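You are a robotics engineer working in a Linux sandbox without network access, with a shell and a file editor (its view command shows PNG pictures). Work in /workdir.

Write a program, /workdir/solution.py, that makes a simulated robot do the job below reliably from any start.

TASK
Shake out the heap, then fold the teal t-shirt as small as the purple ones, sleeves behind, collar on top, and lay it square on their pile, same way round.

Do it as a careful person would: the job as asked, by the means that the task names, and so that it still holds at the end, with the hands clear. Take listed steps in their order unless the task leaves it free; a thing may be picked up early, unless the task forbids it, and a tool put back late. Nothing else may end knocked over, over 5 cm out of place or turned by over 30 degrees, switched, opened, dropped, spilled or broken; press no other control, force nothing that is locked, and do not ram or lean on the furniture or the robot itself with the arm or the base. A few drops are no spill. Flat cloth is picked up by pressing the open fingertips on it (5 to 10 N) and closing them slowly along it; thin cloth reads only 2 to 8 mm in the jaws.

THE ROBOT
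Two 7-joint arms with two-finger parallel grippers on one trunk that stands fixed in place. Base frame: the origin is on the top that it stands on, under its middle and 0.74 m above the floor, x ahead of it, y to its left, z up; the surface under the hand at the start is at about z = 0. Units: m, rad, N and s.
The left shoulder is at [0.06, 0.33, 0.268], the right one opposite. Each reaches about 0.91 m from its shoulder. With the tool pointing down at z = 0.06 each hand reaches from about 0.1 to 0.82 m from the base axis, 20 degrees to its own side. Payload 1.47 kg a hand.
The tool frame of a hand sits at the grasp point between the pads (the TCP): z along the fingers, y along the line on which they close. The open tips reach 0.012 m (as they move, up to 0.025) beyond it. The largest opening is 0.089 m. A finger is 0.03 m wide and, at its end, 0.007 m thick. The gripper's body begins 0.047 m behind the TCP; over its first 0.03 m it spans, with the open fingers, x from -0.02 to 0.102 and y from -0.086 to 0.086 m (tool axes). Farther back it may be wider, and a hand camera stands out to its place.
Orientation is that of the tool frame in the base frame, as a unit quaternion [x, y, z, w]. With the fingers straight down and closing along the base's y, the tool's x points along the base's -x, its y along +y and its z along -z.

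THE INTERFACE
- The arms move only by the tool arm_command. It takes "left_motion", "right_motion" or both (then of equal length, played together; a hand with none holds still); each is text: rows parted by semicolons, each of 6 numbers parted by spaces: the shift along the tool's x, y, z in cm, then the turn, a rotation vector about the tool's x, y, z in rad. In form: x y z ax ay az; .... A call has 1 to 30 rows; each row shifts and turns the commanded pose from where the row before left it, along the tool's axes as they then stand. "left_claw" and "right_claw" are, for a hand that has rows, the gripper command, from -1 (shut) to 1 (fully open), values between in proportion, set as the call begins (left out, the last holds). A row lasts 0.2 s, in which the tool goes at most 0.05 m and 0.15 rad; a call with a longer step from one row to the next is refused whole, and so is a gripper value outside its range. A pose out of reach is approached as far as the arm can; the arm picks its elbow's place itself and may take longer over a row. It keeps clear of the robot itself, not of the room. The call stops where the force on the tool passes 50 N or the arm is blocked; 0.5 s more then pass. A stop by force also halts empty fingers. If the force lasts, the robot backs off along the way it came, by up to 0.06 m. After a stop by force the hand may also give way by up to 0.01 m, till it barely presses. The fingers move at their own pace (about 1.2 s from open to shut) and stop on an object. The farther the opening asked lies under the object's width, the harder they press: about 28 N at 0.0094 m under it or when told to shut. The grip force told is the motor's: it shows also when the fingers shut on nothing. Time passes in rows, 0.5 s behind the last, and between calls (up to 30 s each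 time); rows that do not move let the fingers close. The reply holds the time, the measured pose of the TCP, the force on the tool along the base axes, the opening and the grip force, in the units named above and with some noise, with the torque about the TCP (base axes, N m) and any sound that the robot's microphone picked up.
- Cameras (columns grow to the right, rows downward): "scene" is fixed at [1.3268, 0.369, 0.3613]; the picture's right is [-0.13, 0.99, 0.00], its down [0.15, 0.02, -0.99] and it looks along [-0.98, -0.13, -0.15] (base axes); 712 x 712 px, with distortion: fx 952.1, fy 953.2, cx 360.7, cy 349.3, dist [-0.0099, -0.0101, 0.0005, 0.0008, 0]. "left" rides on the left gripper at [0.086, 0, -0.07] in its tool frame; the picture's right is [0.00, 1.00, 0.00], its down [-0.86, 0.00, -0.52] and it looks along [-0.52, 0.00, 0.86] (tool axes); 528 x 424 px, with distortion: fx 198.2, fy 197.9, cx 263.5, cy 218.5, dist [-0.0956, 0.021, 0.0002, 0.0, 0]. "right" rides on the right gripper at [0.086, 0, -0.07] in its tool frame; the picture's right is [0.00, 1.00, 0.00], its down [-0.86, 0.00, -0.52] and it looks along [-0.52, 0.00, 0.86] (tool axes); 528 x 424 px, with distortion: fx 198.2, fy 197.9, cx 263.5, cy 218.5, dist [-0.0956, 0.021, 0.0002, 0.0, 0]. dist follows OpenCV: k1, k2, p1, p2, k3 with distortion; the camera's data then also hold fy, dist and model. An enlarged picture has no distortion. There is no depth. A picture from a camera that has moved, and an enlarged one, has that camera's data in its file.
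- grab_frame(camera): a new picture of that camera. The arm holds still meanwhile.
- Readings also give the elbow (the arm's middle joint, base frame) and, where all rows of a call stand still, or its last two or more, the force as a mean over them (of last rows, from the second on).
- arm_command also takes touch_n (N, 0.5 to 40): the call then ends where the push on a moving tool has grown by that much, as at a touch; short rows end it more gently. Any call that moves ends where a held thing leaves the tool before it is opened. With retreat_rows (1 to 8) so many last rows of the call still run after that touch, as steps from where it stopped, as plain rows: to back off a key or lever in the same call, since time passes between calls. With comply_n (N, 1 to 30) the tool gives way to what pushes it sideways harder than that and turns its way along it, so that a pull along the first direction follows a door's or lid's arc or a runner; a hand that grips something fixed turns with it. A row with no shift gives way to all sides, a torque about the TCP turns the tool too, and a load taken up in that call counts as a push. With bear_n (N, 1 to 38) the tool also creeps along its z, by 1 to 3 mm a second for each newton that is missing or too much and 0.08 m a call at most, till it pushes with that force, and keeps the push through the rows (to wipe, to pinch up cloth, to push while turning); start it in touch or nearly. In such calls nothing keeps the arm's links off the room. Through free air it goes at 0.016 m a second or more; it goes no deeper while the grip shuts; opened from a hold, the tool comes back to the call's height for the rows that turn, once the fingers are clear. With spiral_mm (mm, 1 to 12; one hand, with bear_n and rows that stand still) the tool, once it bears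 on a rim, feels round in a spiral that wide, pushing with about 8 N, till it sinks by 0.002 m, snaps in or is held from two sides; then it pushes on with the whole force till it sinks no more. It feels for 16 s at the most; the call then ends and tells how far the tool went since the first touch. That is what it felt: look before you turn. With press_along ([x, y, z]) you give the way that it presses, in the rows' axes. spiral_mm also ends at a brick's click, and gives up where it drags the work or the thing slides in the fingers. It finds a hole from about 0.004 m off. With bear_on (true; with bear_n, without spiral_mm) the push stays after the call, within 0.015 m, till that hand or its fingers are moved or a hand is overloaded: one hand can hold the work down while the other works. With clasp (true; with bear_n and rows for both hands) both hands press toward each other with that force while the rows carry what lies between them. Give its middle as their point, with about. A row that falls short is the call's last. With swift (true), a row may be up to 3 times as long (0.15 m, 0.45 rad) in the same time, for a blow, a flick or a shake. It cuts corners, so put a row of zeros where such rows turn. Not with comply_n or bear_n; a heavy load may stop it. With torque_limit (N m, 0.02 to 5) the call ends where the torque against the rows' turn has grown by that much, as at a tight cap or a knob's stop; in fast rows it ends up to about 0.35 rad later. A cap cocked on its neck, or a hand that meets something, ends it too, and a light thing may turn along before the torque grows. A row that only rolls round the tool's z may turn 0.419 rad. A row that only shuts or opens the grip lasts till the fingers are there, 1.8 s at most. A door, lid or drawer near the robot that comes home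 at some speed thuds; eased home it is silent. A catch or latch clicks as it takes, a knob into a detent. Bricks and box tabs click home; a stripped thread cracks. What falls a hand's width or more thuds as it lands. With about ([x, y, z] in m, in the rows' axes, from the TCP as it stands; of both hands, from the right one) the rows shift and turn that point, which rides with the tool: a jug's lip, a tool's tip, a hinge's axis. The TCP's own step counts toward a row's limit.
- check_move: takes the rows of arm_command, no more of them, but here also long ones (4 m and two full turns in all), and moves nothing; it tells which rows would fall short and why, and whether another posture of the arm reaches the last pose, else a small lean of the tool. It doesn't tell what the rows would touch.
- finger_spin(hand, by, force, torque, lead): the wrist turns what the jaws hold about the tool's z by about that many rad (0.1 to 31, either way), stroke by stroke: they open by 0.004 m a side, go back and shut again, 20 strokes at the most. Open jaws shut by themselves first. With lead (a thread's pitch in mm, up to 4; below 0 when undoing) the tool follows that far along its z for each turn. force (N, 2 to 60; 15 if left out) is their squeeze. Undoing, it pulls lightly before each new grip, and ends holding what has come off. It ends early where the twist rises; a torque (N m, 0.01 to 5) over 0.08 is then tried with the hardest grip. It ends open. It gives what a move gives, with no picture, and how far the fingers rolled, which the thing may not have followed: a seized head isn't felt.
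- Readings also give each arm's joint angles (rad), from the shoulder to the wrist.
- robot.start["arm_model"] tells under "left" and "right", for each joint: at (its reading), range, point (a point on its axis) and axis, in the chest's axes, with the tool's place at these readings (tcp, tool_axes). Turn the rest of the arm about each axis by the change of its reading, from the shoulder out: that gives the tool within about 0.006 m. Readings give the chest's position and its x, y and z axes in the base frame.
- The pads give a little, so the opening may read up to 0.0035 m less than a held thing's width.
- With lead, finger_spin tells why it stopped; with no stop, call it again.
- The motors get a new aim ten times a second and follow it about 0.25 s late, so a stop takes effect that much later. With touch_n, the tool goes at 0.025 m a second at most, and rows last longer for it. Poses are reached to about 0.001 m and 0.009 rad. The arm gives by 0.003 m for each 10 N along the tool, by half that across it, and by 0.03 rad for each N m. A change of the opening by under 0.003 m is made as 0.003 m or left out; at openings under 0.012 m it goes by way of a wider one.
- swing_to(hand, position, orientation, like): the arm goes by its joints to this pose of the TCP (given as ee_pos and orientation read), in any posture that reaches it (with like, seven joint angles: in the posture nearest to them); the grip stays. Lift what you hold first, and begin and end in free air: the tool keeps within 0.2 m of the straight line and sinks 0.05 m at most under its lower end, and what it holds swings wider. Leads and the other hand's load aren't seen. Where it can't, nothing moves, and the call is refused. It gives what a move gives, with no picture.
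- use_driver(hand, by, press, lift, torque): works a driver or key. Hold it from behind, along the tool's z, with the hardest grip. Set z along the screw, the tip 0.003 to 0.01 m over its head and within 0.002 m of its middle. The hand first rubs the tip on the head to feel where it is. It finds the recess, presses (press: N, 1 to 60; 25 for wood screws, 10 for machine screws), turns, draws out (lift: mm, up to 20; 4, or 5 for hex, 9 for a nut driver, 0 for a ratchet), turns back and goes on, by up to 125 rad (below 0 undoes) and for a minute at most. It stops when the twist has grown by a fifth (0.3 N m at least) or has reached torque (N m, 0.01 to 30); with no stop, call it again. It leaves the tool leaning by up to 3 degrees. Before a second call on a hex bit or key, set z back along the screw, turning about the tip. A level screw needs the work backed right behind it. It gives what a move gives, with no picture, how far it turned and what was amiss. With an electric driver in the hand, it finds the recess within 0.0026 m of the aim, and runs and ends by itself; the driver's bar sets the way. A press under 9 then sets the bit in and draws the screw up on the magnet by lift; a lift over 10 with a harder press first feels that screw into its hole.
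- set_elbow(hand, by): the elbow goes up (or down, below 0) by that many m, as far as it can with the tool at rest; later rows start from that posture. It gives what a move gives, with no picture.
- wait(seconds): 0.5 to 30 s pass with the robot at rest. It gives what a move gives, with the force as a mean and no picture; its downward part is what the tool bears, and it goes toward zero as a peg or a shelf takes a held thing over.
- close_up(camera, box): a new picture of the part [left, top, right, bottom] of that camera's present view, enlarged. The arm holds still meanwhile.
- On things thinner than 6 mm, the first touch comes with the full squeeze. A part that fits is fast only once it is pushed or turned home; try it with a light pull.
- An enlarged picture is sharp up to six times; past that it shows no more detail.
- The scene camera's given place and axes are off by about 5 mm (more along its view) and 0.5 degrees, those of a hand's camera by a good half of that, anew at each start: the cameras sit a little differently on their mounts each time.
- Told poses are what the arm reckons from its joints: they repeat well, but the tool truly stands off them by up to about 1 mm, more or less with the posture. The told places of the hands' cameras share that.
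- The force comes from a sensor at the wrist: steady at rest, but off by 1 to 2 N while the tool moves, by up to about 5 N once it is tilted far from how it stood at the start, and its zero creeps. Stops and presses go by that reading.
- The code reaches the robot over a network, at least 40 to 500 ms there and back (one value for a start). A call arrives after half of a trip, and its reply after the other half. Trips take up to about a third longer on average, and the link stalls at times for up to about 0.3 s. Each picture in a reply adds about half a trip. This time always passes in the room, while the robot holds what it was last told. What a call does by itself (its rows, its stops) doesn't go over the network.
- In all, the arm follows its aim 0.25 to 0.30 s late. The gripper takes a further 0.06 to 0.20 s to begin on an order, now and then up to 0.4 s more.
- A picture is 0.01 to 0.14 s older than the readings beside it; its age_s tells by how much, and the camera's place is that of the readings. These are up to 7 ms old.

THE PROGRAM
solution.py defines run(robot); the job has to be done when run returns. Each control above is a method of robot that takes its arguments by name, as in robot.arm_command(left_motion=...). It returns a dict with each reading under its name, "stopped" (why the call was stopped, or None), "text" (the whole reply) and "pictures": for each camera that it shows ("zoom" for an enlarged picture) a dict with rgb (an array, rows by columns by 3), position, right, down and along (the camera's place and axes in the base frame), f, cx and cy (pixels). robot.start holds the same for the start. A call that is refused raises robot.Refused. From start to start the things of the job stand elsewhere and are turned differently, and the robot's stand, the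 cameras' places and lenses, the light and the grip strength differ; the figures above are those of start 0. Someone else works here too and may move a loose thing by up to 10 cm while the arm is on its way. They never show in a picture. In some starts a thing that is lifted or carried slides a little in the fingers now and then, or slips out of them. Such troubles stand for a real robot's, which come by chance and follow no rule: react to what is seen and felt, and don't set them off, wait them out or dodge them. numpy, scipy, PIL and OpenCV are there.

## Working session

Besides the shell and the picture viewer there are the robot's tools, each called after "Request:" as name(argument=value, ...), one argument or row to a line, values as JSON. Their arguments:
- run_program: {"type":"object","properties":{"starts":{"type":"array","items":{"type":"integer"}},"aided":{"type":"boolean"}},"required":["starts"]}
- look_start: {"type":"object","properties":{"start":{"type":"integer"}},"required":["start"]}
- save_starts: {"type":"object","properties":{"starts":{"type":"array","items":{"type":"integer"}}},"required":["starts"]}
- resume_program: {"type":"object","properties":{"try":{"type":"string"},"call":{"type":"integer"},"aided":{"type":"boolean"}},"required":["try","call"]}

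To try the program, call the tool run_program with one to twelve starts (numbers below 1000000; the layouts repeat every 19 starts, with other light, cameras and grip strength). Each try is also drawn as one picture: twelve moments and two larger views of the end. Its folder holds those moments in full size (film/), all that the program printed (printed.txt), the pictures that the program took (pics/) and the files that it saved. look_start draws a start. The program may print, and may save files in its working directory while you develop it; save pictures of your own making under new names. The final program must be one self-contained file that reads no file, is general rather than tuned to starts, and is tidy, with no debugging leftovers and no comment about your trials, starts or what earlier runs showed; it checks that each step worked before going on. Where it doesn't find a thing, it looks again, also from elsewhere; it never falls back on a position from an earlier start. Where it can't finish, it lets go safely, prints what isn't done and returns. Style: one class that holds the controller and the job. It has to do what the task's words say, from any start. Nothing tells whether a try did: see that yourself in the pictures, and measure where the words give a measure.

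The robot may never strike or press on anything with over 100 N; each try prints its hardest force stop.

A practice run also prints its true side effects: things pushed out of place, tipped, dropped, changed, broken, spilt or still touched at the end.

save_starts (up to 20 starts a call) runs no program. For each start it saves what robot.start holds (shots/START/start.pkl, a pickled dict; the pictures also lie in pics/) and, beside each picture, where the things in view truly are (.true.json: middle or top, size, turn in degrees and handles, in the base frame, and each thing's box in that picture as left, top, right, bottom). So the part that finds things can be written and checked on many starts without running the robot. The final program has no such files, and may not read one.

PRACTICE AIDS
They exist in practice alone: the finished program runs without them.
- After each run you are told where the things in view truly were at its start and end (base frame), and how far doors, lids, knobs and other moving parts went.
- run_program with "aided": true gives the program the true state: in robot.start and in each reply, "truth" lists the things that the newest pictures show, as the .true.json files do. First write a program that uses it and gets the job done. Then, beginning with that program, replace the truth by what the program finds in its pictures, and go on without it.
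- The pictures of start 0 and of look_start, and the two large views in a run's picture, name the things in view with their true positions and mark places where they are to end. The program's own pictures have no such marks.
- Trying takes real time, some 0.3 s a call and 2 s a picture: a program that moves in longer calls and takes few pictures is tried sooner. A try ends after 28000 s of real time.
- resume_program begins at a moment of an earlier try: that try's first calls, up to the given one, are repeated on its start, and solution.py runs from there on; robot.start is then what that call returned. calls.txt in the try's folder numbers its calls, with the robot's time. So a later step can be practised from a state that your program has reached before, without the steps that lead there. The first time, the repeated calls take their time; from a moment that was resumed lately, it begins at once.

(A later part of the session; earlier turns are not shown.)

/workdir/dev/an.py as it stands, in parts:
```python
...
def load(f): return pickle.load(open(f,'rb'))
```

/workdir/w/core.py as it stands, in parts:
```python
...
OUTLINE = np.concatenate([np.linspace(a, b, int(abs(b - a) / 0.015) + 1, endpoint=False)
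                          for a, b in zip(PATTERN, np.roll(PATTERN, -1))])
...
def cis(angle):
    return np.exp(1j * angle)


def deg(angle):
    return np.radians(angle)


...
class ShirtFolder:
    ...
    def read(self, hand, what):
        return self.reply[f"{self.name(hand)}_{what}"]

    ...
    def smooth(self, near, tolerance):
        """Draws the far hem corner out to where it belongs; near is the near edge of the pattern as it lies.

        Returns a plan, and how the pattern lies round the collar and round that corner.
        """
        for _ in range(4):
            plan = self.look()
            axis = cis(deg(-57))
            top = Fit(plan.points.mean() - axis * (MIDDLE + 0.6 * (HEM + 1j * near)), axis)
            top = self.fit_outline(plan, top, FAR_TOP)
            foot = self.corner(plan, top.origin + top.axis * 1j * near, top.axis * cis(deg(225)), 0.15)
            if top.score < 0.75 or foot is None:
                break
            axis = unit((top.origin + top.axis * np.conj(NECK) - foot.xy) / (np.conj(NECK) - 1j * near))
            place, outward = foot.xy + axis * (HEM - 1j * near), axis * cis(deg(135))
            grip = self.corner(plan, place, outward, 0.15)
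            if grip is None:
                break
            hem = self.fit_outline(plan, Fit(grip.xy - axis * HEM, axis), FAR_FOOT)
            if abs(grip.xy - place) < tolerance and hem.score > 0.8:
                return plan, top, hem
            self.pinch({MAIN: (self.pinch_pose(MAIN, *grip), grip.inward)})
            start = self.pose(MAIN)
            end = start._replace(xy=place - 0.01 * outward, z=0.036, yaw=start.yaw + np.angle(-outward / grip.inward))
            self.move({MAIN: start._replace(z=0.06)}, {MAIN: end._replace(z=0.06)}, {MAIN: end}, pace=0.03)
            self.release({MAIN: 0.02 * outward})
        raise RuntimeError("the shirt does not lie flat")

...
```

```bash
cd /workdir; cat > w/syn.py <<'E'
import pickle
exec(open('/workdir/w/core.py').read())
d=pickle.load(open('/workdir/runs/018_start2/v_11.pkl','rb')); p=d['pic']
def make(name,origin,th,near,far=1,spot=False):
    im=np.full(p['rgb'].shape,120,np.uint8)
    def px(z):
        r=np.c_[z.real,z.imag,np.full(len(z),0.006)]-p['position']; x,y,w=(r@np.array([p[k] for k in('right','down','along')]).T).T
        return np.rint(np.c_[p['cx']+p['f']*x/w,p['cy']+p['f']*y/w]).astype(np.int32)
    z=origin+cis(deg(th))*(OUTLINE.real+1j*np.clip(OUTLINE.imag,near,far)); z=np.minimum(z.real,0.555)+1j*z.imag
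    cv2.fillPoly(im,[px(z)],(40,120,120))
    if spot: cv2.fillPoly(im,[px(origin+cis(deg(th))*np.array([.22-.05j,.22+.05j,.28+.05j,.28-.05j]))],(200,200,200))
    pickle.dump(dict(d,pic=dict(p,rgb=im)),open('/workdir/tmp/%s.pkl'%name,'wb'))
ax=cis(deg(-56)); make('S',0.17+0.255j-ax*(0.31-0.215j),-56,-1)
ax=cis(deg(-62)); make('U',0.26+0.28j-ax*(0.385-0.09j),-62,-0.09)
ax=cis(deg(-52)); make('Q',0.33+0.32j-ax*(0.385-0.09j),-52,-0.09); make('T',0.33+0.32j-ax*(0.385-0.09j),-52,-0.09,0.09)
E
python3 w/syn.py; R=runs/018_start2
python3 w/fake.py 1 $R/v_01.pkl $R/v_02.pkl $R/v_06.pkl tmp/S.pkl tmp/U.pkl tmp/Q.pkl tmp/Q.pkl tmp/T.pkl $R/v_14.pkl runs/018_start12/v_12.pkl 2>&1 | cut -c1-150 | sed -n '/fold_first/,$p' | grep -v "PIC"| head -120
```

```text
> fold_first_side [] 
> smooth [-0.158 0.060] 
  #46 t=78.6/1 swi r p=[ 0.4  -0.1   0.35] F=[0. 0. 0.] w=0.0250 e=[ 0.05 -0.34  0.57] q=[ 0.6 -0.2  0.   1.9  0.   1.4 -0. ]
  #47 t=80.6/1 swi l p=[0.32 0.5  0.45] F=[0. 0. 0.] w=0.0250 e=[-0.08  0.3   0.53] q=[-0.3 -0.7 -0.2  2.  -0.1  1.6  0.1]
  #48 t=81.5/1 arm l p=[0.32 0.5  0.45] F=[0. 0. 0.] w=0.0890 e=[-0.08  0.3   0.53] q=[-0.3 -0.7 -0.2  2.  -0.1  1.6  0.1]
= fit_outline Fit(O=(0.175,0.631) th=-56 n=0 off=1.000 sc=0.976)
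= fit_outline Fit(O=(0.175,0.634) th=-56 n=0 off=1.000 sc=1.000)
= shows_print 4
> spread [{1:G((0.483,0.355) in124) 0:G((0.255,0.690) in-56)} 0.367 (0.260,0.280) 2.059] 
> pinch [{1:[(0.483,0.355,0.033 y34 l41@34) (-0.565,0.825)] 0:[(0.255,0.690,0.033 y34 l0@0) (0.560,-0.828)]}] 
  #50 t=83.5/1 swi l p=[0.255 0.69  0.133] F=[0. 0. 0.] w=0.0890 e=[0.08 0.36 0.56] q=[-1.1 -0.1 -0.   2.4  0.   0.8 -0.5]
  #51 t=85.5/1 swi r p=[0.423 0.314 0.133] F=[0. 0. 0.] w=0.0250 e=[ 0.16 -0.12  0.46] q=[ 1.2  0.7 -0.1  1.5 -0.8  0.3  1.2]
  #52 t=87.1/1 arm l p=[0.255 0.69  0.033] F=[0. 0. 0.] w=0.0360 e=[0.11 0.42 0.55] q=[-1.1  0.2 -0.   2.5  0.   0.5 -0.5]
  #52 t=87.1/1 arm r p=[0.483 0.355 0.033] F=[0. 0. 0.] w=0.0360 e=[ 0.2  -0.08  0.35] q=[ 1.1  1.1 -0.1  1.1 -0.8  0.3  1.2]
  #53 t=88.4/1 arm r p=[0.483 0.355 0.033] F=[0. 0. 0.] w=0.0360 e=[ 0.2  -0.08  0.35] q=[ 1.1  1.1 -0.1  1.1 -0.8  0.3  1.2]
  #54 t=90.0/1 arm r p=[0.473 0.37  0.033] F=[0. 0. 0.] w=0.0030 e=[ 0.19 -0.07  0.34] q=[ 1.1  1.2 -0.1  1.1 -0.8  0.3  1.2]
  #55 t=91.3/1 arm l p=[0.255 0.69  0.033] F=[0. 0. 0.] w=0.0360 e=[0.11 0.42 0.55] q=[-1.1  0.2 -0.   2.5  0.   0.5 -0.5]
  #56 t=92.9/1 arm l p=[0.265 0.675 0.033] F=[0. 0. 0.] w=0.0030 e=[0.11 0.42 0.55] q=[-1.   0.2  0.   2.5 -0.   0.5 -0.4]
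  #57 t=95.6/1 arm l p=[0.48  0.483 0.52 ] F=[0. 0. 0.] w=0.0030 e=[0.1  0.34 0.56] q=[-0.7 -0.   0.3  1.2  0.   1.8 -0.4]
  #57 t=95.6/1 arm r p=[0.48  0.117 0.52 ] F=[0. 0. 0.] w=0.0030 e=[ 0.12 -0.28  0.56] q=[ 0.3  0.1  0.5  1.4 -0.1  1.1  0.9]
  #58 t=97.2/1 arm l p=[0.48  0.483 0.52 ] F=[0. 0. 0.] w=0.0030 e=[0.1  0.34 0.56] q=[-0.8 -0.   0.5  1.2  0.   1.8 -0.4]
  #58 t=97.2/1 arm r p=[0.48  0.116 0.52 ] F=[0. 0. 0.] w=0.0030 e=[ 0.12 -0.28  0.56] q=[ 0.3  0.1  0.6  1.4 -0.1  1.1  0.9]
  #59 t=99.1/1 arm l p=[0.485 0.668 0.29 ] F=[0. 0. 0.] w=0.0030 e=[0.14 0.42 0.54] q=[-1.   0.2  0.3  1.6 -0.1  1.3 -0.3]
  #59 t=99.1/1 arm r p=[0.6  0.32 0.29] F=[0. 0. 0.] w=0.0030 e=[ 0.25 -0.16  0.42] q=[ 0.6  0.9  0.3  1.1 -0.7  0.2  1. ]
  #60 t=102.1/1 arm l p=[0.088 0.604 0.036] F=[0. 0. 0.] w=0.0030 e=[0.06 0.36 0.56] q=[-1.4 -0.1 -0.1  2.7 -0.   0.7 -1. ]
  #60 t=102.1/1 arm r p=[0.26  0.28  0.036] F=[0. 0. 0.] w=0.0030 e=[ 0.23 -0.13  0.41] q=[ 0.8  0.9  0.6  1.4 -0.4  1.   0.9]
  #61 t=103.0/1 arm l p=[0.088 0.604 0.036] F=[0. 0. 0.] w=0.0250 e=[0.06 0.36 0.56] q=[-1.4 -0.1 -0.1  2.7 -0.   0.7 -1. ]
  #61 t=103.0/1 arm r p=[0.26  0.28  0.036] F=[0. 0. 0.] w=0.0250 e=[ 0.23 -0.13  0.41] q=[ 0.8  0.9  0.6  1.4 -0.4  1.   0.9]
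  #62 t=104.2/1 arm l p=[0.08  0.632 0.126] F=[0. 0. 0.] w=0.0250 e=[0.05 0.31 0.57] q=[-1.4 -0.2 -0.1  2.6 -0.   1.  -1. ]
  #62 t=104.2/1 arm r p=[0.278 0.26  0.126] F=[0. 0. 0.] w=0.0250 e=[ 0.22 -0.16  0.45] q=[ 0.7  0.8  0.7  1.4 -0.3  1.1  0.9]
> smooth [-0.090 0.060] 
  #63 t=106.2/1 swi r p=[ 0.4  -0.1   0.35] F=[0. 0. 0.] w=0.0250 e=[ 0.05 -0.34  0.57] q=[ 0.6 -0.2  0.   1.9  0.   1.4 -0. ]
  #64 t=108.2/1 swi l p=[0.32 0.5  0.45] F=[0. 0. 0.] w=0.0250 e=[-0.08  0.3   0.53] q=[-0.3 -0.7 -0.2  2.  -0.1  1.6  0.1]
  #65 t=109.1/1 arm l p=[0.32 0.5  0.45] F=[0. 0. 0.] w=0.0890 e=[-0.08  0.3   0.53] q=[-0.3 -0.7 -0.2  2.  -0.1  1.6  0.1]
= fit_outline Fit(O=(0.157,0.660) th=-61 n=0 off=1.000 sc=0.976)
= fit_outline Fit(O=(0.159,0.664) th=-62 n=0 off=1.000 sc=1.000)
= near_edge -0.094
= near_edge -0.092
> spread [{1:G((0.437,0.354) in119) 0:G((0.245,0.711) in-62)} 0.367 (0.330,0.320) 2.234] 
> pinch [{1:[(0.436,0.354,0.033 y32 l35@32) (-0.480,0.877)] 0:[(0.245,0.711,0.033 y28 l0@0) (0.473,-0.881)]}] 
  #67 t=111.1/1 swi l p=[0.245 0.711 0.133] F=[0. 0. 0.] w=0.0890 e=[0.08 0.37 0.56] q=[-1.1 -0.  -0.   2.4  0.   0.8 -0.6]
  #68 t=113.1/1 swi r p=[0.385 0.321 0.133] F=[0. 0. 0.] w=0.0250 e=[ 0.15 -0.12  0.46] q=[ 1.2  0.7 -0.   1.5 -0.7  0.5  1.1]
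  #69 t=114.5/1 arm l p=[0.245 0.711 0.033] F=[0. 0. 0.] w=0.0360 e=[0.11 0.43 0.54] q=[-1.1  0.2 -0.   2.4  0.   0.5 -0.6]
  #69 t=114.5/1 arm r p=[0.436 0.354 0.033] F=[0. 0. 0.] w=0.0360 e=[ 0.18 -0.08  0.37] q=[ 1.1  1.1 -0.1  1.2 -0.7  0.4  1.1]
  #70 t=115.8/1 arm r p=[0.436 0.354 0.033] F=[0. 0. 0.] w=0.0360 e=[ 0.18 -0.08  0.37] q=[ 1.1  1.1 -0.1  1.2 -0.7  0.4  1.1]
  #71 t=117.4/1 arm r p=[0.426 0.369 0.033] F=[0. 0. 0.] w=0.0030 e=[ 0.18 -0.07  0.36] q=[ 1.2  1.1 -0.1  1.1 -0.7  0.4  1.1]
  #72 t=118.7/1 arm l p=[0.245 0.711 0.033] F=[0. 0. 0.] w=0.0360 e=[0.11 0.43 0.54] q=[-1.1  0.2 -0.   2.4  0.   0.5 -0.6]
  #73 t=120.3/1 arm l p=[0.253 0.695 0.033] F=[0. 0. 0.] w=0.0030 e=[0.11 0.43 0.55] q=[-1.1  0.2  0.   2.5 -0.   0.5 -0.6]
  #74 t=123.0/1 arm l p=[0.48  0.483 0.52 ] F=[0. 0. 0.] w=0.0030 e=[0.1  0.34 0.56] q=[-0.7 -0.   0.4  1.2  0.   1.8 -0.4]
  #74 t=123.0/1 arm r p=[0.48  0.117 0.52 ] F=[0. 0. 0.] w=0.0030 e=[ 0.12 -0.28  0.56] q=[ 0.4  0.1  0.4  1.4 -0.1  1.1  0.8]
  #75 t=124.6/1 arm l p=[0.48  0.483 0.52 ] F=[0. 0. 0.] w=0.0030 e=[0.1  0.34 0.56] q=[-0.9 -0.   0.5  1.2  0.   1.8 -0.4]
  #75 t=124.6/1 arm r p=[0.48  0.116 0.52 ] F=[0. 0. 0.] w=0.0030 e=[ 0.12 -0.28  0.56] q=[ 0.4  0.1  0.4  1.4 -0.1  1.1  0.8]
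  #76 t=126.7/1 arm l p=[0.447 0.653 0.29 ] F=[0. 0. 0.] w=0.0030 e=[0.11 0.39 0.56] q=[-1.   0.1  0.4  1.8 -0.   1.3 -0.2]
  #76 t=126.7/1 arm r p=[0.6  0.32 0.29] F=[0. 0. 0.] w=0.0030 e=[ 0.25 -0.16  0.42] q=[ 0.7  0.9  0.3  1.1 -0.6  0.2  0.8]
  #77 t=129.9/1 arm l p=[0.104 0.609 0.036] F=[0. 0. 0.] w=0.0030 e=[0.06 0.36 0.56] q=[-1.4 -0.1 -0.   2.7 -0.   0.7 -0.7]
  #77 t=129.9/1 arm r p=[0.33  0.32  0.036] F=[0. 0. 0.] w=0.0030 e=[ 0.21 -0.11  0.4 ] q=[ 0.9  0.9  0.4  1.3 -0.5  0.8  0.7]
  #78 t=130.8/1 arm l p=[0.104 0.609 0.036] F=[0. 0. 0.] w=0.0250 e=[0.06 0.36 0.56] q=[-1.4 -0.1 -0.   2.7 -0.   0.7 -0.7]
  #78 t=130.8/1 arm r p=[0.33  0.32  0.036] F=[0. 0. 0.] w=0.0250 e=[ 0.21 -0.11  0.4 ] q=[ 0.9  0.9  0.4  1.3 -0.5  0.8  0.7]
  #79 t=132.0/1 arm l p=[0.093 0.634 0.126] F=[0. 0. 0.] w=0.0250 e=[0.06 0.31 0.56] q=[-1.4 -0.2 -0.   2.6 -0.   1.  -0.8]
  #79 t=132.0/1 arm r p=[0.338 0.295 0.126] F=[0. 0. 0.] w=0.0250 e=[ 0.2  -0.15  0.45] q=[ 0.8  0.7  0.5  1.4 -0.4  0.9  0.6]
> smooth [-0.090 0.020] 
  #80 t=134.0/1 swi r p=[ 0.4  -0.1   0.35] F=[0. 0. 0.] w=0.0250 e=[ 0.05 -0.34  0.57] q=[ 0.6 -0.2  0.   1.9  0.   1.4 -0. ]
  #81 t=136.0/1 swi l p=[0.32 0.5  0.45] F=[0. 0. 0.] w=0.0250 e=[-0.08  0.3   0.53] q=[-0.3 -0.7 -0.2  2.  -0.1  1.6  0.1]
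  #82 t=136.9/1 arm l p=[0.32 0.5  0.45] F=[0. 0. 0.] w=0.0890 e=[-0.08  0.3   0.53] q=[-0.3 -0.7 -0.2  2.  -0.1  1.6  0.1]
= fit_outline Fit(O=(0.164,0.678) th=-52 n=0 off=1.000 sc=0.976)
= fit_outline Fit(O=(0.164,0.682) th=-53 n=0 off=1.000 sc=1.000)
= near_edge -0.094
= near_edge -0.094
> fold_second_side [plan Fit(O=(0.164,0.678) th=-52 n=0 off=1.000 sc=0.976) Fit(O=(0.164,0.682) th=-53 n=0 off=1.000 sc=1.000)] 
= near_edge -0.094
= near_edge -0.094
> pinch [{0:[(0.530,0.594,0.033 y-21 l0@0) (-0.366,-0.931)]}] 
  #84 t=138.9/1 swi l p=[0.53  0.594 0.133] F=[0. 0. 0.] w=0.0890 e=[0.19 0.4  0.53] q=[-0.5  0.3 -0.   1.9  0.   0.9 -0.9]
  #85 t=140.3/1 arm l p=[0.53  0.594 0.033] F=[0. 0. 0.] w=0.0360 e=[0.22 0.42 0.5 ] q=[-0.5  0.5 -0.   2.   0.   0.7 -0.9]
  #86 t=141.6/1 arm l p=[0.53  0.594 0.033] F=[0. 0. 0.] w=0.0360 e=[0.22 0.42 0.5 ] q=[-0.5  0.5 -0.   2.   0.   0.7 -0.9]
  #87 t=143.2/1 arm l p=[0.524 0.578 0.033] F=[0. 0. 0.] w=0.0030 e=[0.22 0.42 0.5 ] q=[-0.5  0.5  0.   2.  -0.   0.7 -0.9]
  #88 t=147.1/1 arm l p=[0.316 0.416 0.036] F=[0. 0. 0.] w=0.0030 e=[0.05 0.32 0.57] q=[-0.4 -0.2  0.1  3.   0.   0.4 -1.8]
  #89 t=147.9/1 arm l p=[0.316 0.416 0.036] F=[0. 0. 0.] w=0.0250 e=[0.05 0.32 0.57] q=[-0.4 -0.2  0.1  3.   0.   0.4 -1.8]
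  #90 t=149.2/1 arm l p=[0.292 0.412 0.126] F=[0. 0. 0.] w=0.0250 e=[-0.07  0.27  0.53] q=[-0.4 -0.7  0.   2.9  0.   0.9 -1.8]
  #91 t=151.2/1 swi l p=[0.32 0.5  0.45] F=[0. 0. 0.] w=0.0250 e=[-0.08  0.3   0.53] q=[-0.3 -0.7 -0.2  2.  -0.1  1.6  0.1]
  #92 t=152.0/1 arm l p=[0.32 0.5  0.45] F=[0. 0. 0.] w=0.0890 e=[-0.08  0.3   0.53] q=[-0.3 -0.7 -0.2  2.  -0.1  1.6  0.1]
> pinch [{0:[(0.301,0.761,0.033 y127 l0@0) (-0.794,-0.608)]}] 
  #94 t=154.0/1 swi l p=[0.301 0.761 0.133] F=[0. 0. 0.] w=0.0890 e=[0.11 0.42 0.55] q=[-1.1  0.2 -0.   2.1  0.   0.9  1.2]
  #95 t=155.4/1 arm l p=[0.301 0.761 0.033] F=[0. 0. 0.] w=0.0360 e=[0.14 0.47 0.52] q=[-1.1  0.4 -0.   2.1  0.   0.6  1.2]
  #96 t=156.7/1 arm l p=[0.301 0.761 0.033] F=[0. 0. 0.] w=0.0360 e=[0.14 0.47 0.52] q=[-1.1  0.4 -0.   2.1  0.   0.6  1.2]
  #97 t=158.3/1 arm l p=[0.286 0.75  0.033] F=[0. 0. 0.] w=0.0030 e=[0.13 0.46 0.53] q=[-1.1  0.4 -0.   2.2  0.   0.6  1.1]
  #98 t=160.6/1 arm l p=[0.206 0.687 0.036] F=[0. 0. 0.] w=0.0030 e=[0.09 0.41 0.55] q=[-1.1  0.1 -0.   2.6  0.   0.5  1. ]
  #99 t=161.4/1 arm l p=[0.206 0.687 0.036] F=[0. 0. 0.] w=0.0250 e=[0.09 0.41 0.55] q=[-1.1  0.1 -0.   2.6  0.   0.5  1. ]
  #100 t=162.7/1 arm l p=[0.186 0.672 0.126] F=[0. 0. 0.] w=0.0250 e=[0.05 0.33 0.57] q=[-1.2 -0.2 -0.1  2.6 -0.   0.8  1. ]
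  #101 t=164.7/1 swi l p=[0.32 0.5  0.45] F=[0. 0. 0.] w=0.0250 e=[-0.08  0.3   0.53] q=[-0.3 -0.7 -0.2  2.  -0.1  1.6  0.1]
  #102 t=165.5/1 arm l p=[0.32 0.5  0.45] F=[0. 0. 0.] w=0.0890 e=[-0.08  0.3   0.53] q=[-0.3 -0.7 -0.2  2.  -0.1  1.6  0.1]
= fit_outline Fit(O=(0.165,0.679) th=-52 n=0 off=1.000 sc=1.000)
> fold_in_half [plan Fit(O=(0.165,0.679) th=-52 n=0 off=1.000 sc=1.000)] 
> pinch [{1:[(0.359,0.307,0.033 y38 l13@38) (-0.613,0.790)] 0:[(0.477,0.399,0.033 y38 l8@-142) (-0.613,0.790)]} 0.044 0.500] 
  #104 t=167.5/1 swi l p=[0.488 0.407 0.133] F=[0. 0. 0.] w=0.0890 e=[0.14 0.33 0.55] q=[ 0.4  0.1 -0.6  2.2  0.2  1.   0.3]
  #105 t=169.5/1 swi r p=[0.341 0.293 0.133] F=[0. 0. 0.] w=0.0250 e=[ 0.15 -0.12  0.46] q=[ 1.2  0.7  0.   1.4 -0.2  0.9  0.6]
  #106 t=171.0/1 arm l p=[0.477 0.399 0.033] F=[0. 0. 0.] w=0.0440 e=[0.2  0.31 0.53] q=[ 0.4  0.3 -0.5  2.3  0.4  0.7  0.2]
  #106 t=171.0/1 arm r p=[0.359 0.307 0.033] F=[0. 0. 0.] w=0.0440 e=[ 0.17 -0.09  0.41] q=[ 1.2  0.9  0.   1.3 -0.2  0.7  0.6]
  #107 t=172.2/1 arm r p=[0.359 0.307 0.033] F=[0. 0. 0.] w=0.0440 e=[ 0.17 -0.09  0.41] q=[ 1.2  0.9  0.   1.3 -0.2  0.7  0.6]
  #108 t=173.9/1 arm r p=[0.345 0.324 0.033] F=[0. 0. 0.] w=0.0030 e=[ 0.16 -0.08  0.4 ] q=[ 1.2  0.9  0.   1.3 -0.2  0.8  0.6]
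  #109 t=175.1/1 arm l p=[0.477 0.399 0.033] F=[0. 0. 0.] w=0.0440 e=[0.2  0.31 0.53] q=[ 0.4  0.3 -0.5  2.3  0.4  0.7  0.2]
  #110 t=176.8/1 arm l p=[0.464 0.416 0.033] F=[0. 0. 0.] w=0.0030 e=[0.19 0.31 0.53] q=[ 0.3  0.3 -0.6  2.3  0.3  0.7  0.2]
  #111 t=178.8/1 arm l p=[0.619 0.216 0.11 ] F=[0. 0. 0.] w=0.0030 e=[0.24 0.25 0.49] q=[ 0.5  0.6 -0.4  1.6  0.4  1.1  0.6]
  #111 t=178.8/1 arm r p=[0.5   0.124 0.11 ] F=[0. 0. 0.] w=0.0030 e=[ 0.2  -0.19  0.49] q=[ 0.8  0.5  0.   1.7 -0.1  0.7  0.2]
  #112 t=181.9/1 arm l p=[0.418 0.475 0.045] F=[0. 0. 0.] w=0.0030 e=[0.16 0.33 0.55] q=[ 0.3  0.2 -0.7  2.4  0.3  0.7  0.1]
  #112 t=181.9/1 arm r p=[0.3   0.383 0.045] F=[0. 0. 0.] w=0.0030 e=[ 0.14 -0.07  0.39] q=[ 1.3  1.   0.   1.3 -0.3  0.5  0.8]
  #113 t=182.8/1 arm l p=[0.418 0.475 0.045] F=[0. 0. 0.] w=0.0250 e=[0.16 0.33 0.55] q=[ 0.3  0.2 -0.7  2.4  0.3  0.7  0.1]
  #113 t=182.8/1 arm r p=[0.3   0.383 0.045] F=[0. 0. 0.] w=0.0250 e=[ 0.14 -0.07  0.39] q=[ 1.3  1.   0.   1.3 -0.3  0.5  0.8]
  #114 t=184.0/1 arm l p=[0.405 0.503 0.135] F=[0. 0. 0.] w=0.0250 e=[0.09 0.36 0.56] q=[ 0.3 -0.1 -0.8  2.4 -0.   1.   0.2]
  #114 t=184.0/1 arm r p=[0.269 0.389 0.135] F=[0. 0. 0.] w=0.0250 e=[ 0.12 -0.09  0.44] q=[ 1.3  0.8  0.   1.3 -0.3  0.6  0.8]
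> lay_on_pile [(0.613,-0.790)] 
  #115 t=186.0/1 swi r p=[0.33 0.03 0.34] F=[0. 0. 0.] w=0.0250 e=[ 0.04 -0.35  0.56] q=[ 0.9 -0.3  0.   2.1  0.   1.1 -0. ]
  #116 t=186.8/1 arm r p=[0.33 0.03 0.34] F=[0. 0. 0.] w=0.0890 e=[ 0.04 -0.35  0.56] q=[ 0.9 -0.3  0.   2.1  0.   1.1 -0. ]
= find_pile [(0.354,0.083) (0.982,0.187)]
  #118 t=188.8/1 swi r p=[ 0.4  -0.1   0.35] F=[0. 0. 0.] w=0.0890 e=[ 0.05 -0.34  0.57] q=[ 0.6 -0.2  0.   1.9  0.   1.4 -0. ]
  #119 t=190.8/1 swi l p=[0.32 0.5  0.45] F=[0. 0. 0.] w=0.0250 e=[-0.08  0.3   0.53] q=[-0.3 -0.7 -0.2  2.  -0.1  1.6  0.1]
  #120 t=191.7/1 arm l p=[0.32 0.5  0.45] F=[0. 0. 0.] w=0.0890 e=[-0.08  0.3   0.53] q=[-0.3 -0.7 -0.2  2.  -0.1  1.6  0.1]
> pinch [{1:[(0.392,0.251,0.033 y45 l12@45) (-0.707,0.707)] 0:[(0.495,0.346,0.033 y45 l8@-135) (-0.707,0.707)]} 0.044 0.500] 
  #122 t=193.7/1 swi l p=[0.504 0.356 0.133] F=[0. 0. 0.] w=0.0890 e=[0.15 0.31 0.55] q=[ 0.5  0.1 -0.6  2.2  0.2  1.   0.5]
  #123 t=195.7/1 swi r p=[0.377 0.236 0.133] F=[0. 0. 0.] w=0.0890 e=[ 0.16 -0.16  0.49] q=[ 1.1  0.6  0.   1.6 -0.1  0.8  0.4]
```

Request:
run_program(
  starts=[0,1,2,3,4,5,6,8,9,10,11,13],
  aided=true,
)

```text
start 0: the program ran to its end; ended at 420 s after 221 calls; force stops 0; side effects: none; picture: runs/019_start0/film.png
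truly, at the start (base frame, m): teal painting t-shirt middle [0.326, 0.416, 0.032], its own corners (two of the hem, then the upper outer ends) [[0.259, 0.417, 0.002], [0.313, 0.42, 0.001], [0.369, 0.322, 0.001], [0.268, 0.497, 0.001]], the middle of its top edge [0.421, 0.394, 0.002], 21% lying open; folded purple t-shirt middle [0.32, 0.047, 0.04], turned 95.0 degrees; folded purple t-shirt middle [0.308, 0.04, 0.019], turned 92.0 degrees; t-shirt board middle [0.315, 0.042, 0.005], turned 93.0 degrees
truly, at the end (base frame, m): teal painting t-shirt middle [0.332, 0.489, 0.015], its own corners (two of the hem, then the upper outer ends) [[0.254, 0.67, 0.002], [0.212, 0.636, 0.002], [0.46, 0.526, 0.005], [0.43, 0.398, 0.02]], the middle of its top edge [0.393, 0.325, 0.002], 56% lying open; folded purple t-shirt middle [0.32, 0.047, 0.04], turned 95.0 degrees; folded purple t-shirt middle [0.308, 0.04, 0.019], turned 92.0 degrees; t-shirt board middle [0.315, 0.042, 0.005], turned 93.0 degrees; yellow duster middle [0.132, 0.924, 0.02], its own corners [[0.075, 0.893, 0.001], [0.036, 0.97, 0.001], [0.129, 0.898, 0.047], [0.19, 0.85, 0.001]], 21% lying open

start 1: the program ran to its end; ended at 284 s after 161 calls; force stops 0; side effects: none; picture: runs/019_start1/film.png
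truly, at the start (base frame, m): teal painting t-shirt middle [0.329, 0.399, 0.032], its own corners (two of the hem, then the upper outer ends) [[0.314, 0.361, 0.001], [0.312, 0.413, 0.001], [0.32, 0.515, 0.003], [0.391, 0.36, 0.001]], the middle of its top edge [0.326, 0.434, 0.05], 19% lying open; folded purple t-shirt middle [0.316, -0.002, 0.04], turned 99.0 degrees; folded purple t-shirt middle [0.304, -0.013, 0.019], turned 97.0 degrees; t-shirt board middle [0.311, -0.007, 0.005], turned 98.0 degrees
truly, at the end (base frame, m): teal painting t-shirt middle [0.3, 0.547, 0.005], its own corners (two of the hem, then the upper outer ends) [[0.417, 0.781, 0.002], [0.552, 0.493, 0.015], [0.302, 0.291, 0.006], [0.106, 0.722, 0.014]], the middle of its top edge [0.273, 0.527, 0.014], 77% lying open; folded purple t-shirt middle [0.316, -0.002, 0.04], turned 99.0 degrees; folded purple t-shirt middle [0.304, -0.013, 0.019], turned 97.0 degrees; t-shirt board middle [0.311, -0.007, 0.005], turned 98.0 degrees; yellow duster middle [0.132, 0.924, 0.02], its own corners [[0.075, 0.893, 0.001], [0.036, 0.97, 0.001], [0.129, 0.898, 0.047], [0.19, 0.85, 0.001]], 21% lying open

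start 2: the program ran to its end; ended at 359 s after 176 calls; force stops 0; side effects: none; picture: runs/019_start2/film.png
truly, at the start (base frame, m): teal painting t-shirt middle [0.324, 0.404, 0.032], its own corners (two of the hem, then the upper outer ends) [[0.391, 0.403, 0.002], [0.337, 0.4, 0.001], [0.282, 0.498, 0.001], [0.382, 0.323, 0.001]], the middle of its top edge [0.229, 0.426, 0.002], 20% lying open; folded purple t-shirt middle [0.353, 0.086, 0.04], turned 100.0 degrees; folded purple t-shirt middle [0.342, 0.074, 0.019], turned 97.0 degrees; t-shirt board middle [0.349, 0.081, 0.005], turned 99.0 degrees
truly, at the end (base frame, m): teal painting t-shirt middle [0.36, 0.546, 0.012], its own corners (two of the hem, then the upper outer ends) [[0.347, 0.624, 0.013], [0.38, 0.761, 0.002], [0.346, 0.708, 0.001], [0.368, 0.281, 0.001]], the middle of its top edge [0.262, 0.483, 0.002], 45% lying open; folded purple t-shirt middle [0.353, 0.086, 0.04], turned 100.0 degrees; folded purple t-shirt middle [0.342, 0.074, 0.019], turned 97.0 degrees; t-shirt board middle [0.349, 0.081, 0.005], turned 99.0 degrees; yellow duster middle [0.132, 0.924, 0.02], its own corners [[0.075, 0.893, 0.001], [0.036, 0.97, 0.001], [0.129, 0.898, 0.047], [0.19, 0.85, 0.001]], 21% lying open

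start 3: the program ran to its end; ended at 418 s after 186 calls; force stops 0; side effects: none; picture: runs/019_start3/film.png
truly, at the start (base frame, m): teal painting t-shirt middle [0.324, 0.404, 0.032], its own corners (two of the hem, then the upper outer ends) [[0.391, 0.403, 0.002], [0.337, 0.4, 0.001], [0.281, 0.498, 0.001], [0.382, 0.323, 0.001]], the middle of its top edge [0.229, 0.426, 0.002], 20% lying open; folded purple t-shirt middle [0.305, 0.047, 0.04], turned 87.0 degrees; folded purple t-shirt middle [0.295, 0.046, 0.019], turned 85.0 degrees; t-shirt board middle [0.299, 0.042, 0.005], turned 86.0 degrees
truly, at the end (base frame, m): teal painting t-shirt middle [0.375, 0.565, 0.016], its own corners (two of the hem, then the upper outer ends) [[0.317, 0.383, 0.006], [0.352, 0.468, 0.002], [0.412, 0.707, 0.032], [0.448, 0.617, 0.008]], the middle of its top edge [0.402, 0.671, 0.002], 38% lying open; folded purple t-shirt middle [0.305, 0.047, 0.04], turned 87.0 degrees; folded purple t-shirt middle [0.295, 0.046, 0.019], turned 85.0 degrees; t-shirt board middle [0.299, 0.042, 0.005], turned 86.0 degrees; yellow duster middle [0.132, 0.924, 0.02], its own corners [[0.075, 0.893, 0.001], [0.036, 0.97, 0.001], [0.128, 0.898, 0.047], [0.19, 0.85, 0.001]], 21% lying open

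start 4: the program ran to its end; ended at 293 s after 136 calls; force stops 0; side effects: none; picture: runs/019_start4/film.png
truly, at the start (base frame, m): teal painting t-shirt middle [0.329, 0.399, 0.032], its own corners (two of the hem, then the upper outer ends) [[0.314, 0.361, 0.001], [0.312, 0.413, 0.001], [0.32, 0.515, 0.003], [0.391, 0.36, 0.001]], the middle of its top edge [0.326, 0.434, 0.05], 19% lying open; folded purple t-shirt middle [0.342, 0.052, 0.04], turned 110.0 degrees; folded purple t-shirt middle [0.334, 0.043, 0.019], turned 108.0 degrees; t-shirt board middle [0.339, 0.046, 0.005], turned 109.0 degrees
truly, at the end (base frame, m): teal painting t-shirt middle [0.256, 0.568, 0.007], its own corners (two of the hem, then the upper outer ends) [[0.328, 0.316, 0.002], [0.42, 0.539, 0.002], [0.14, 0.756, 0.003], [0.427, 0.591, 0.006]], the middle of its top edge [0.197, 0.717, 0.002], 59% lying open; folded purple t-shirt middle [0.342, 0.052, 0.04], turned 110.0 degrees; folded purple t-shirt middle [0.334, 0.043, 0.019], turned 108.0 degrees; t-shirt board middle [0.339, 0.046, 0.005], turned 109.0 degrees; yellow duster middle [0.132, 0.924, 0.02], its own corners [[0.075, 0.893, 0.001], [0.036, 0.97, 0.001], [0.128, 0.898, 0.047], [0.19, 0.85, 0.001]], 21% lying open

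start 5: the program ran to its end; ended at 417 s after 193 calls; force stops 0; side effects: none; picture: runs/019_start5/film.png
truly, at the start (base frame, m): teal painting t-shirt middle [0.321, 0.421, 0.032], its own corners (two of the hem, then the upper outer ends) [[0.336, 0.459, 0.001], [0.338, 0.407, 0.001], [0.33, 0.305, 0.003], [0.259, 0.46, 0.001]], the middle of its top edge [0.324, 0.386, 0.05], 20% lying open; folded purple t-shirt middle [0.314, 0.029, 0.04], turned 68.0 degrees; folded purple t-shirt middle [0.305, 0.025, 0.019], turned 65.0 degrees; t-shirt board middle [0.308, 0.026, 0.005], turned 67.0 degrees
truly, at the end (base frame, m): teal painting t-shirt middle [0.367, 0.532, 0.011], its own corners (two of the hem, then the upper outer ends) [[0.409, 0.283, 0.01], [0.36, 0.506, 0.031], [0.377, 0.74, 0.002], [0.463, 0.593, 0.014]], the middle of its top edge [0.327, 0.695, 0.002], 39% lying open; folded purple t-shirt middle [0.314, 0.029, 0.04], turned 68.0 degrees; folded purple t-shirt middle [0.305, 0.025, 0.019], turned 65.0 degrees; t-shirt board middle [0.308, 0.026, 0.005], turned 67.0 degrees; yellow duster middle [0.132, 0.924, 0.02], its own corners [[0.075, 0.893, 0.001], [0.036, 0.97, 0.001], [0.128, 0.898, 0.047], [0.19, 0.85, 0.001]], 21% lying open

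start 6: the program ran to its end; ended at 381 s after 197 calls; force stops 0; side effects: none; picture: runs/019_start6/film.png
truly, at the start (base frame, m): teal painting t-shirt middle [0.329, 0.399, 0.032], its own corners (two of the hem, then the upper outer ends) [[0.314, 0.361, 0.001], [0.312, 0.413, 0.001], [0.32, 0.515, 0.003], [0.391, 0.36, 0.001]], the middle of its top edge [0.326, 0.434, 0.05], 19% lying open; folded purple t-shirt middle [0.363, 0.068, 0.04], turned 73.0 degrees; folded purple t-shirt middle [0.354, 0.067, 0.019], turned 71.0 degrees; t-shirt board middle [0.357, 0.065, 0.005], turned 72.0 degrees
truly, at the end (base frame, m): teal painting t-shirt middle [0.236, 0.568, 0.012], its own corners (two of the hem, then the upper outer ends) [[0.328, 0.421, 0.005], [0.331, 0.426, 0.002], [0.336, 0.668, 0.001], [0.275, 0.676, 0.002]], the middle of its top edge [0.182, 0.667, 0.005], 40% lying open; folded purple t-shirt middle [0.363, 0.068, 0.04], turned 73.0 degrees; folded purple t-shirt middle [0.354, 0.067, 0.019], turned 71.0 degrees; t-shirt board middle [0.357, 0.065, 0.005], turned 72.0 degrees

start 8: the program ran to its end; ended at 440 s after 218 calls; force stops 0; side effects: none; picture: runs/019_start8/film.png
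truly, at the start (base frame, m): teal painting t-shirt middle [0.329, 0.399, 0.032], its own corners (two of the hem, then the upper outer ends) [[0.314, 0.361, 0.001], [0.312, 0.413, 0.001], [0.32, 0.515, 0.003], [0.391, 0.36, 0.001]], the middle of its top edge [0.326, 0.434, 0.05], 19% lying open; folded purple t-shirt middle [0.34, 0.01, 0.04], turned 96.0 degrees; folded purple t-shirt middle [0.329, 0.001, 0.019], turned 94.0 degrees; t-shirt board middle [0.336, 0.005, 0.005], turned 95.0 degrees
truly, at the end (base frame, m): teal painting t-shirt middle [0.382, 0.519, 0.013], its own corners (two of the hem, then the upper outer ends) [[0.351, 0.751, 0.002], [0.473, 0.705, 0.012], [0.472, 0.455, 0.023], [0.295, 0.534, 0.002]], the middle of its top edge [0.323, 0.319, 0.005], 46% lying open; folded purple t-shirt middle [0.34, 0.01, 0.04], turned 96.0 degrees; folded purple t-shirt middle [0.329, 0.001, 0.019], turned 94.0 degrees; t-shirt board middle [0.336, 0.005, 0.005], turned 95.0 degrees; yellow duster middle [0.132, 0.924, 0.02], its own corners [[0.075, 0.893, 0.001], [0.036, 0.97, 0.001], [0.129, 0.898, 0.047], [0.19, 0.85, 0.001]], 21% lying open

start 9: the program ran to its end; ended at 529 s after 272 calls; force stops 0; side effects: none; picture: runs/019_start9/film.png
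truly, at the start (base frame, m): teal painting t-shirt middle [0.321, 0.421, 0.032], its own corners (two of the hem, then the upper outer ends) [[0.336, 0.459, 0.001], [0.338, 0.407, 0.001], [0.33, 0.305, 0.003], [0.259, 0.46, 0.001]], the middle of its top edge [0.324, 0.386, 0.05], 20% lying open; folded purple t-shirt middle [0.351, 0.041, 0.04], turned 104.0 degrees; folded purple t-shirt middle [0.341, 0.028, 0.019], turned 101.0 degrees; t-shirt board middle [0.347, 0.035, 0.005], turned 102.0 degrees
truly, at the end (base frame, m): teal painting t-shirt middle [0.197, 0.718, 0.004], its own corners (two of the hem, then the upper outer ends) [[-0.068, 0.64, 0.012], [0.144, 0.851, 0.002], [0.37, 0.924, 0.007], [0.221, 0.456, 0.003]], the middle of its top edge [0.38, 0.663, 0.002], 88% lying open; folded purple t-shirt middle [0.351, 0.041, 0.04], turned 104.0 degrees; folded purple t-shirt middle [0.341, 0.028, 0.019], turned 101.0 degrees; t-shirt board middle [0.347, 0.035, 0.005], turned 102.0 degrees; yellow duster middle [0.123, 0.948, 0.016], its own corners [[0.061, 0.915, 0.001], [0.03, 0.998, 0.003], [0.107, 0.933, 0.041], [0.174, 0.872, 0.01]], 20% lying open

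start 10: the program ran to its end; ended at 276 s after 132 calls; force stops 0; side effects: none; picture: runs/019_start10/film.png
truly, at the start (base frame, m): teal painting t-shirt middle [0.326, 0.416, 0.032], its own corners (two of the hem, then the upper outer ends) [[0.259, 0.417, 0.002], [0.313, 0.42, 0.001], [0.369, 0.322, 0.001], [0.268, 0.497, 0.001]], the middle of its top edge [0.421, 0.394, 0.002], 21% lying open; folded purple t-shirt middle [0.291, 0.004, 0.04], turned 63.0 degrees; folded purple t-shirt middle [0.282, 0.0, 0.019], turned 61.0 degrees; t-shirt board middle [0.284, 0.002, 0.005], turned 62.0 degrees
truly, at the end (base frame, m): teal painting t-shirt middle [0.321, -0.001, 0.064], its own corners (two of the hem, then the upper outer ends) [[0.15, -0.007, 0.037], [0.272, 0.121, 0.062], [0.282, 0.038, 0.06], [0.35, 0.022, 0.069]], the middle of its top edge [0.258, 0.041, 0.066], 33% lying open; folded purple t-shirt middle [0.291, 0.004, 0.04], turned 63.0 degrees; folded purple t-shirt middle [0.282, 0.0, 0.019], turned 61.0 degrees; t-shirt board middle [0.284, 0.002, 0.005], turned 62.0 degrees; yellow duster middle [0.132, 0.924, 0.02], its own corners [[0.075, 0.893, 0.001], [0.036, 0.97, 0.001], [0.129, 0.898, 0.047], [0.19, 0.85, 0.001]], 21% lying open

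start 11: the program ran to its end; ended at 465 s after 238 calls; force stops 0; side effects: none; picture: runs/019_start11/film.png
truly, at the start (base frame, m): teal painting t-shirt middle [0.329, 0.399, 0.032], its own corners (two of the hem, then the upper outer ends) [[0.314, 0.361, 0.001], [0.312, 0.413, 0.001], [0.32, 0.515, 0.003], [0.391, 0.36, 0.001]], the middle of its top edge [0.326, 0.434, 0.05], 19% lying open; folded purple t-shirt middle [0.329, 0.006, 0.04], turned 97.0 degrees; folded purple t-shirt middle [0.317, -0.003, 0.019], turned 94.0 degrees; t-shirt board middle [0.324, 0.001, 0.005], turned 95.0 degrees
truly, at the end (base frame, m): teal painting t-shirt middle [0.36, 0.572, 0.009], its own corners (two of the hem, then the upper outer ends) [[0.372, 0.471, 0.002], [0.348, 0.287, 0.009], [0.399, 0.568, 0.008], [0.471, 0.766, 0.004]], the middle of its top edge [0.229, 0.714, 0.005], 60% lying open; folded purple t-shirt middle [0.329, 0.006, 0.04], turned 97.0 degrees; folded purple t-shirt middle [0.317, -0.003, 0.019], turned 94.0 degrees; t-shirt board middle [0.324, 0.001, 0.005], turned 95.0 degrees; yellow duster middle [0.132, 0.924, 0.02], its own corners [[0.075, 0.893, 0.001], [0.036, 0.97, 0.001], [0.128, 0.898, 0.047], [0.19, 0.85, 0.001]], 21% lying open

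start 13: the program ran to its end; ended at 284 s after 140 calls; force stops 0; side effects: none; picture: runs/019_start13/film.png
truly, at the start (base frame, m): teal painting t-shirt middle [0.329, 0.399, 0.032], its own corners (two of the hem, then the upper outer ends) [[0.314, 0.361, 0.001], [0.312, 0.413, 0.001], [0.32, 0.515, 0.003], [0.391, 0.36, 0.001]], the middle of its top edge [0.326, 0.434, 0.05], 19% lying open; folded purple t-shirt middle [0.347, 0.094, 0.04], turned 110.0 degrees; folded purple t-shirt middle [0.339, 0.085, 0.019], turned 107.0 degrees; t-shirt board middle [0.344, 0.088, 0.005], turned 109.0 degrees
truly, at the end (base frame, m): teal painting t-shirt middle [0.358, 0.106, 0.063], its own corners (two of the hem, then the upper outer ends) [[0.249, 0.009, 0.049], [0.207, 0.163, 0.042], [0.318, 0.087, 0.057], [0.352, 0.121, 0.062]], the middle of its top edge [0.284, 0.077, 0.06], 33% lying open; folded purple t-shirt middle [0.345, 0.096, 0.04], turned 105.0 degrees; folded purple t-shirt middle [0.337, 0.094, 0.019], turned 109.0 degrees; t-shirt board middle [0.342, 0.096, 0.005], turned 110.0 degrees; yellow duster middle [0.132, 0.924, 0.02], its own corners [[0.075, 0.893, 0.001], [0.036, 0.97, 0.001], [0.128, 0.898, 0.047], [0.19, 0.85, 0.001]], 21% lying open
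solution.py:399: RuntimeWarning: Mean of empty slice.
  xy, before = plan.points.mean(), xy
  ret = ret.dtype.type(ret / rcount)
solution.py:62: RuntimeWarning: invalid value encountered in scalar divide
  return z / max(abs(z), 1e-9)
```

```bash
cd /workdir; w/lg.sh 019 | sed 's/FOLD_FIRST_SIDE/FFS/g; s/the shirt does not lie flat/notflat/g; s/#[0-9]*//g'
```

```text
=== 019_start0: t=419.8/1947 elbow -0.08 FLAGS {'air'} | v01 DRAG | v02 SPREAD | v03 c(-162 0.94) SPREAD | v04 c(-154 0.93) SPREAD FFS sm | v05 o(-60 0.95) o(-48 1.00) p910 SPREAD sm | v06 o(-73 0.51) !notflat RECOVER | v07 c(133 0.87) DRAG | v08 SPREAD | v09 c(69 0.90) DRAG | v10 SPREAD | v11 c(-156 0.94) SPREAD FFS sm | v12 o(-79 0.85) o(-61 1.00) p0 SPREAD sm | v13 o(-70 0.93) o(-74 1.00) | v14 o(-69 0.95) o(-67 1.00) n-0.066 n-0.107 SPREAD sm | v15 o(-54 0.66) !notflat RECOVER | v16
=== 019_start1: t=283.7/1560 elbow -0.06 FLAGS {'air'} | v01 DRAG | v02 SPREAD !the fingers did not catch the cloth RECOVER | v03 DRAG | v04 SPREAD !the fingers did not catch the cloth RECOVER | v05 DRAG | v06 SPREAD !the fingers did not catch the cloth RECOVER | v07 DRAG | v08 SPREAD | v09 c(-7 0.91) SPREAD | v10
=== 019_start2: t=358.6/1694 elbow -0.06 FLAGS {'air'} | v01 DRAG | v02 SPREAD | v03 c(-14 0.91) SPREAD | v04 c(-159 0.95) SPREAD FFS sm | v05 o(-91 0.71) !notflat RECOVER | v06 c(-61 0.93) DRAG | v07 SPREAD | v08 c(-12 0.91) SPREAD | v09 c(-156 0.94) SPREAD FFS sm | v10 o(-87 0.76) o(-57 0.93) | v11 o(-83 0.78) o(-77 0.87) | v12 o(-48 0.63) !notflat RECOVER | v13 c(-72 0.88) DRAG | v14
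=== 019_start3: t=417.0/1899 elbow -0.06 FLAGS {'air', 'low'} | v01 DRAG | v02 SPREAD | v03 c(-14 0.92) SPREAD | v04 c(-157 0.95) SPREAD FFS sm | v05 o(-83 0.81) o(-72 0.87) p0 SPREAD sm | v06 o(-76 0.88) o(-74 1.00) n-0.033 n-0.073 SPREAD sm | v07 o(-57 0.68) !notflat RECOVER | v08 c(54 0.83) DRAG | v09 SPREAD | v10 c(160 0.89) DRAG | v11 SPREAD | v12 DRAG | v13
=== 019_start4: t=292.0/1417 elbow -0.06 FLAGS {'low'} | v01 DRAG | v02 SPREAD | v03 c(-15 0.88) SPREAD | v04 c(-86 0.87) DRAG | v05 SPREAD | v06 c(154 0.92) DRAG | v07 SPREAD | v08 c(-71 0.93) DRAG | v09 SPREAD | v10
=== 019_start5: t=416.7/1862 elbow -0.06 FLAGS set() | v01 DRAG | v02 DRAG | v03 SPREAD | v04 c(-27 0.83) DRAG | v05 SPREAD | v06 c(65 0.92) DRAG | v07 SPREAD | v08 c(-158 0.95) SPREAD FFS sm | v09 o(-61 0.95) o(-50 1.00) p1070 SPREAD sm | v10 o(-60 0.95) o(-49 1.00) | v11 o(-60 0.98) o(-55 1.00) | v12 o(-64 0.95) o(-58 0.93) | v13 o(-69 0.93) o(-64 0.93) !notflat RECOVER | v14 c(-75 0.94) DRAG | v15
=== 019_start6: t=381.1/1836 elbow -0.08 FLAGS {'air'} | v01 DRAG | v02 SPREAD | v03 c(-150 0.95) SPREAD FFS sm | v04 o(-65 0.98) o(-56 1.00) p1024 SPREAD sm | v05 o(-62 0.85) o(-61 0.93) | v06 o(-61 0.83) o(-47 1.00) n-0.037 n-0.082 SPREAD sm | v07 o(-82 0.63) !notflat RECOVER | v08 c(115 0.84) DRAG REF | v09 SPREAD | v10 DRAG | v11 SPREAD | v12 c(-24 0.83) DRAG | v13 SPREAD | v14
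=== 019_start8: t=439.6/1914 elbow -0.06 FLAGS {'low'} | v01 DRAG !the fingers did not catch the cloth RECOVER | v02 DRAG | v03 SPREAD | v04 DRAG | v05 SPREAD | v06 c(64 0.86) DRAG | v07 SPREAD | v08 c(-153 0.96) SPREAD FFS sm | v09 o(-63 0.98) o(-53 1.00) p922 SPREAD sm | v10 o(-62 0.98) o(-73 1.00) | v11 o(-60 0.95) o(-56 1.00) n-0.057 n-0.097 SPREAD sm | v12 o(-65 0.88) o(-92 1.00) | v13 o(-60 0.98) o(-74 1.00) n-0.050 n-0.092 SPREAD sm | v14 o(-47 0.39) !notflat RECOVER | v15 c(125 0.83) DRAG | v16
=== 019_start9: t=528.3/2098 elbow -0.06 FLAGS {'air', 'low'} | v01 DRAG | v02 DRAG | v03 SPREAD | v04 c(-95 0.94) SPREAD FFS sm | v05 o(-60 1.00) o(-68 0.93) | v06 o(-60 1.00) o(-57 1.00) p0 SPREAD sm | v07 o(-70 0.98) o(-78 1.00) | v08 o(-70 0.95) o(-64 1.00) n-0.078 n-0.092 SPREAD sm | v09 o(-48 0.93) o(-49 1.00) | v10 o(-54 0.83) o(-65 1.00) | v11 o(-71 0.83) o(-81 0.93) | v12 o(-58 0.73) !notflat RECOVER | v13 c(-94 0.90) DRAG | v14 SPREAD | v15 c(101 0.92) DRAG | v16 SPREAD | v17 c(-150 0.95) SPREAD FFS sm | v18 o(-60 0.88) o(-67 0.93) | v19 o(-49 1.00) o(-54 0.93) | v20 o(-38 0.98) o(-47 0.93) | v21 o(-29 1.00) o(-39 0.93) !notflat RECOVER | v22
=== 019_start10: t=275.9/1427 elbow -0.11 FLAGS {'low'} | v01 DRAG | v02 SPREAD | v03 c(-161 0.96) SPREAD FFS sm | v04 o(-62 0.98) o(-66 0.87) p951 SPREAD sm | v05 o(-60 0.95) o(-64 1.00) | v06 o(-59 0.93) o(-53 1.00) n-0.072 n-0.097 FOLD_SECOND_SIDE n-0.072 n-0.097 | v07 | v08 o(-52 0.88) FOLD_IN_HALF LAY_ON_PILE | v09 | v10 | v11 | v12
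=== 019_start11: t=464.3/2155 elbow -0.06 FLAGS {'low'} | v01 DRAG | v02 SPREAD | v03 c(-14 0.90) SPREAD | v04 c(-154 0.93) SPREAD FFS sm | v05 o(-63 0.98) o(-52 1.00) p1076 SPREAD sm | v06 o(-62 0.95) o(-74 1.00) | v07 o(-62 0.93) o(-57 1.00) n-0.072 n-0.104 FOLD_SECOND_SIDE n-0.072 n-0.104 | v08 | v09 o(-52 0.88) FOLD_IN_HALF !the cloth slipped out of the fingers RECOVER | v10 SPREAD !the fingers did not catch the cloth RECOVER | v11 DRAG | v12 SPREAD | v13 c(-34 0.89) SPREAD FFS sm | v14 o(-93 0.71) !notflat RECOVER | v15 DRAG | v16
=== 019_start13: t=283.6/1344 elbow -0.17 FLAGS {'low'} | v01 DRAG | v02 SPREAD | v03 c(-150 0.94) SPREAD FFS sm | v04 o(-65 0.83) o(-62 0.93) | v05 o(-54 0.93) o(-54 1.00) p829 SPREAD sm | v06 o(-54 0.98) o(-72 1.00) | v07 o(-53 0.95) o(-57 1.00) n-0.084 n-0.107 FOLD_SECOND_SIDE n-0.084 n-0.107 | v08 | v09 o(-51 0.86) FOLD_IN_HALF LAY_ON_PILE | v10 | v11 | v12 ValueError: Found zero norm quaternions in `quat`.
```

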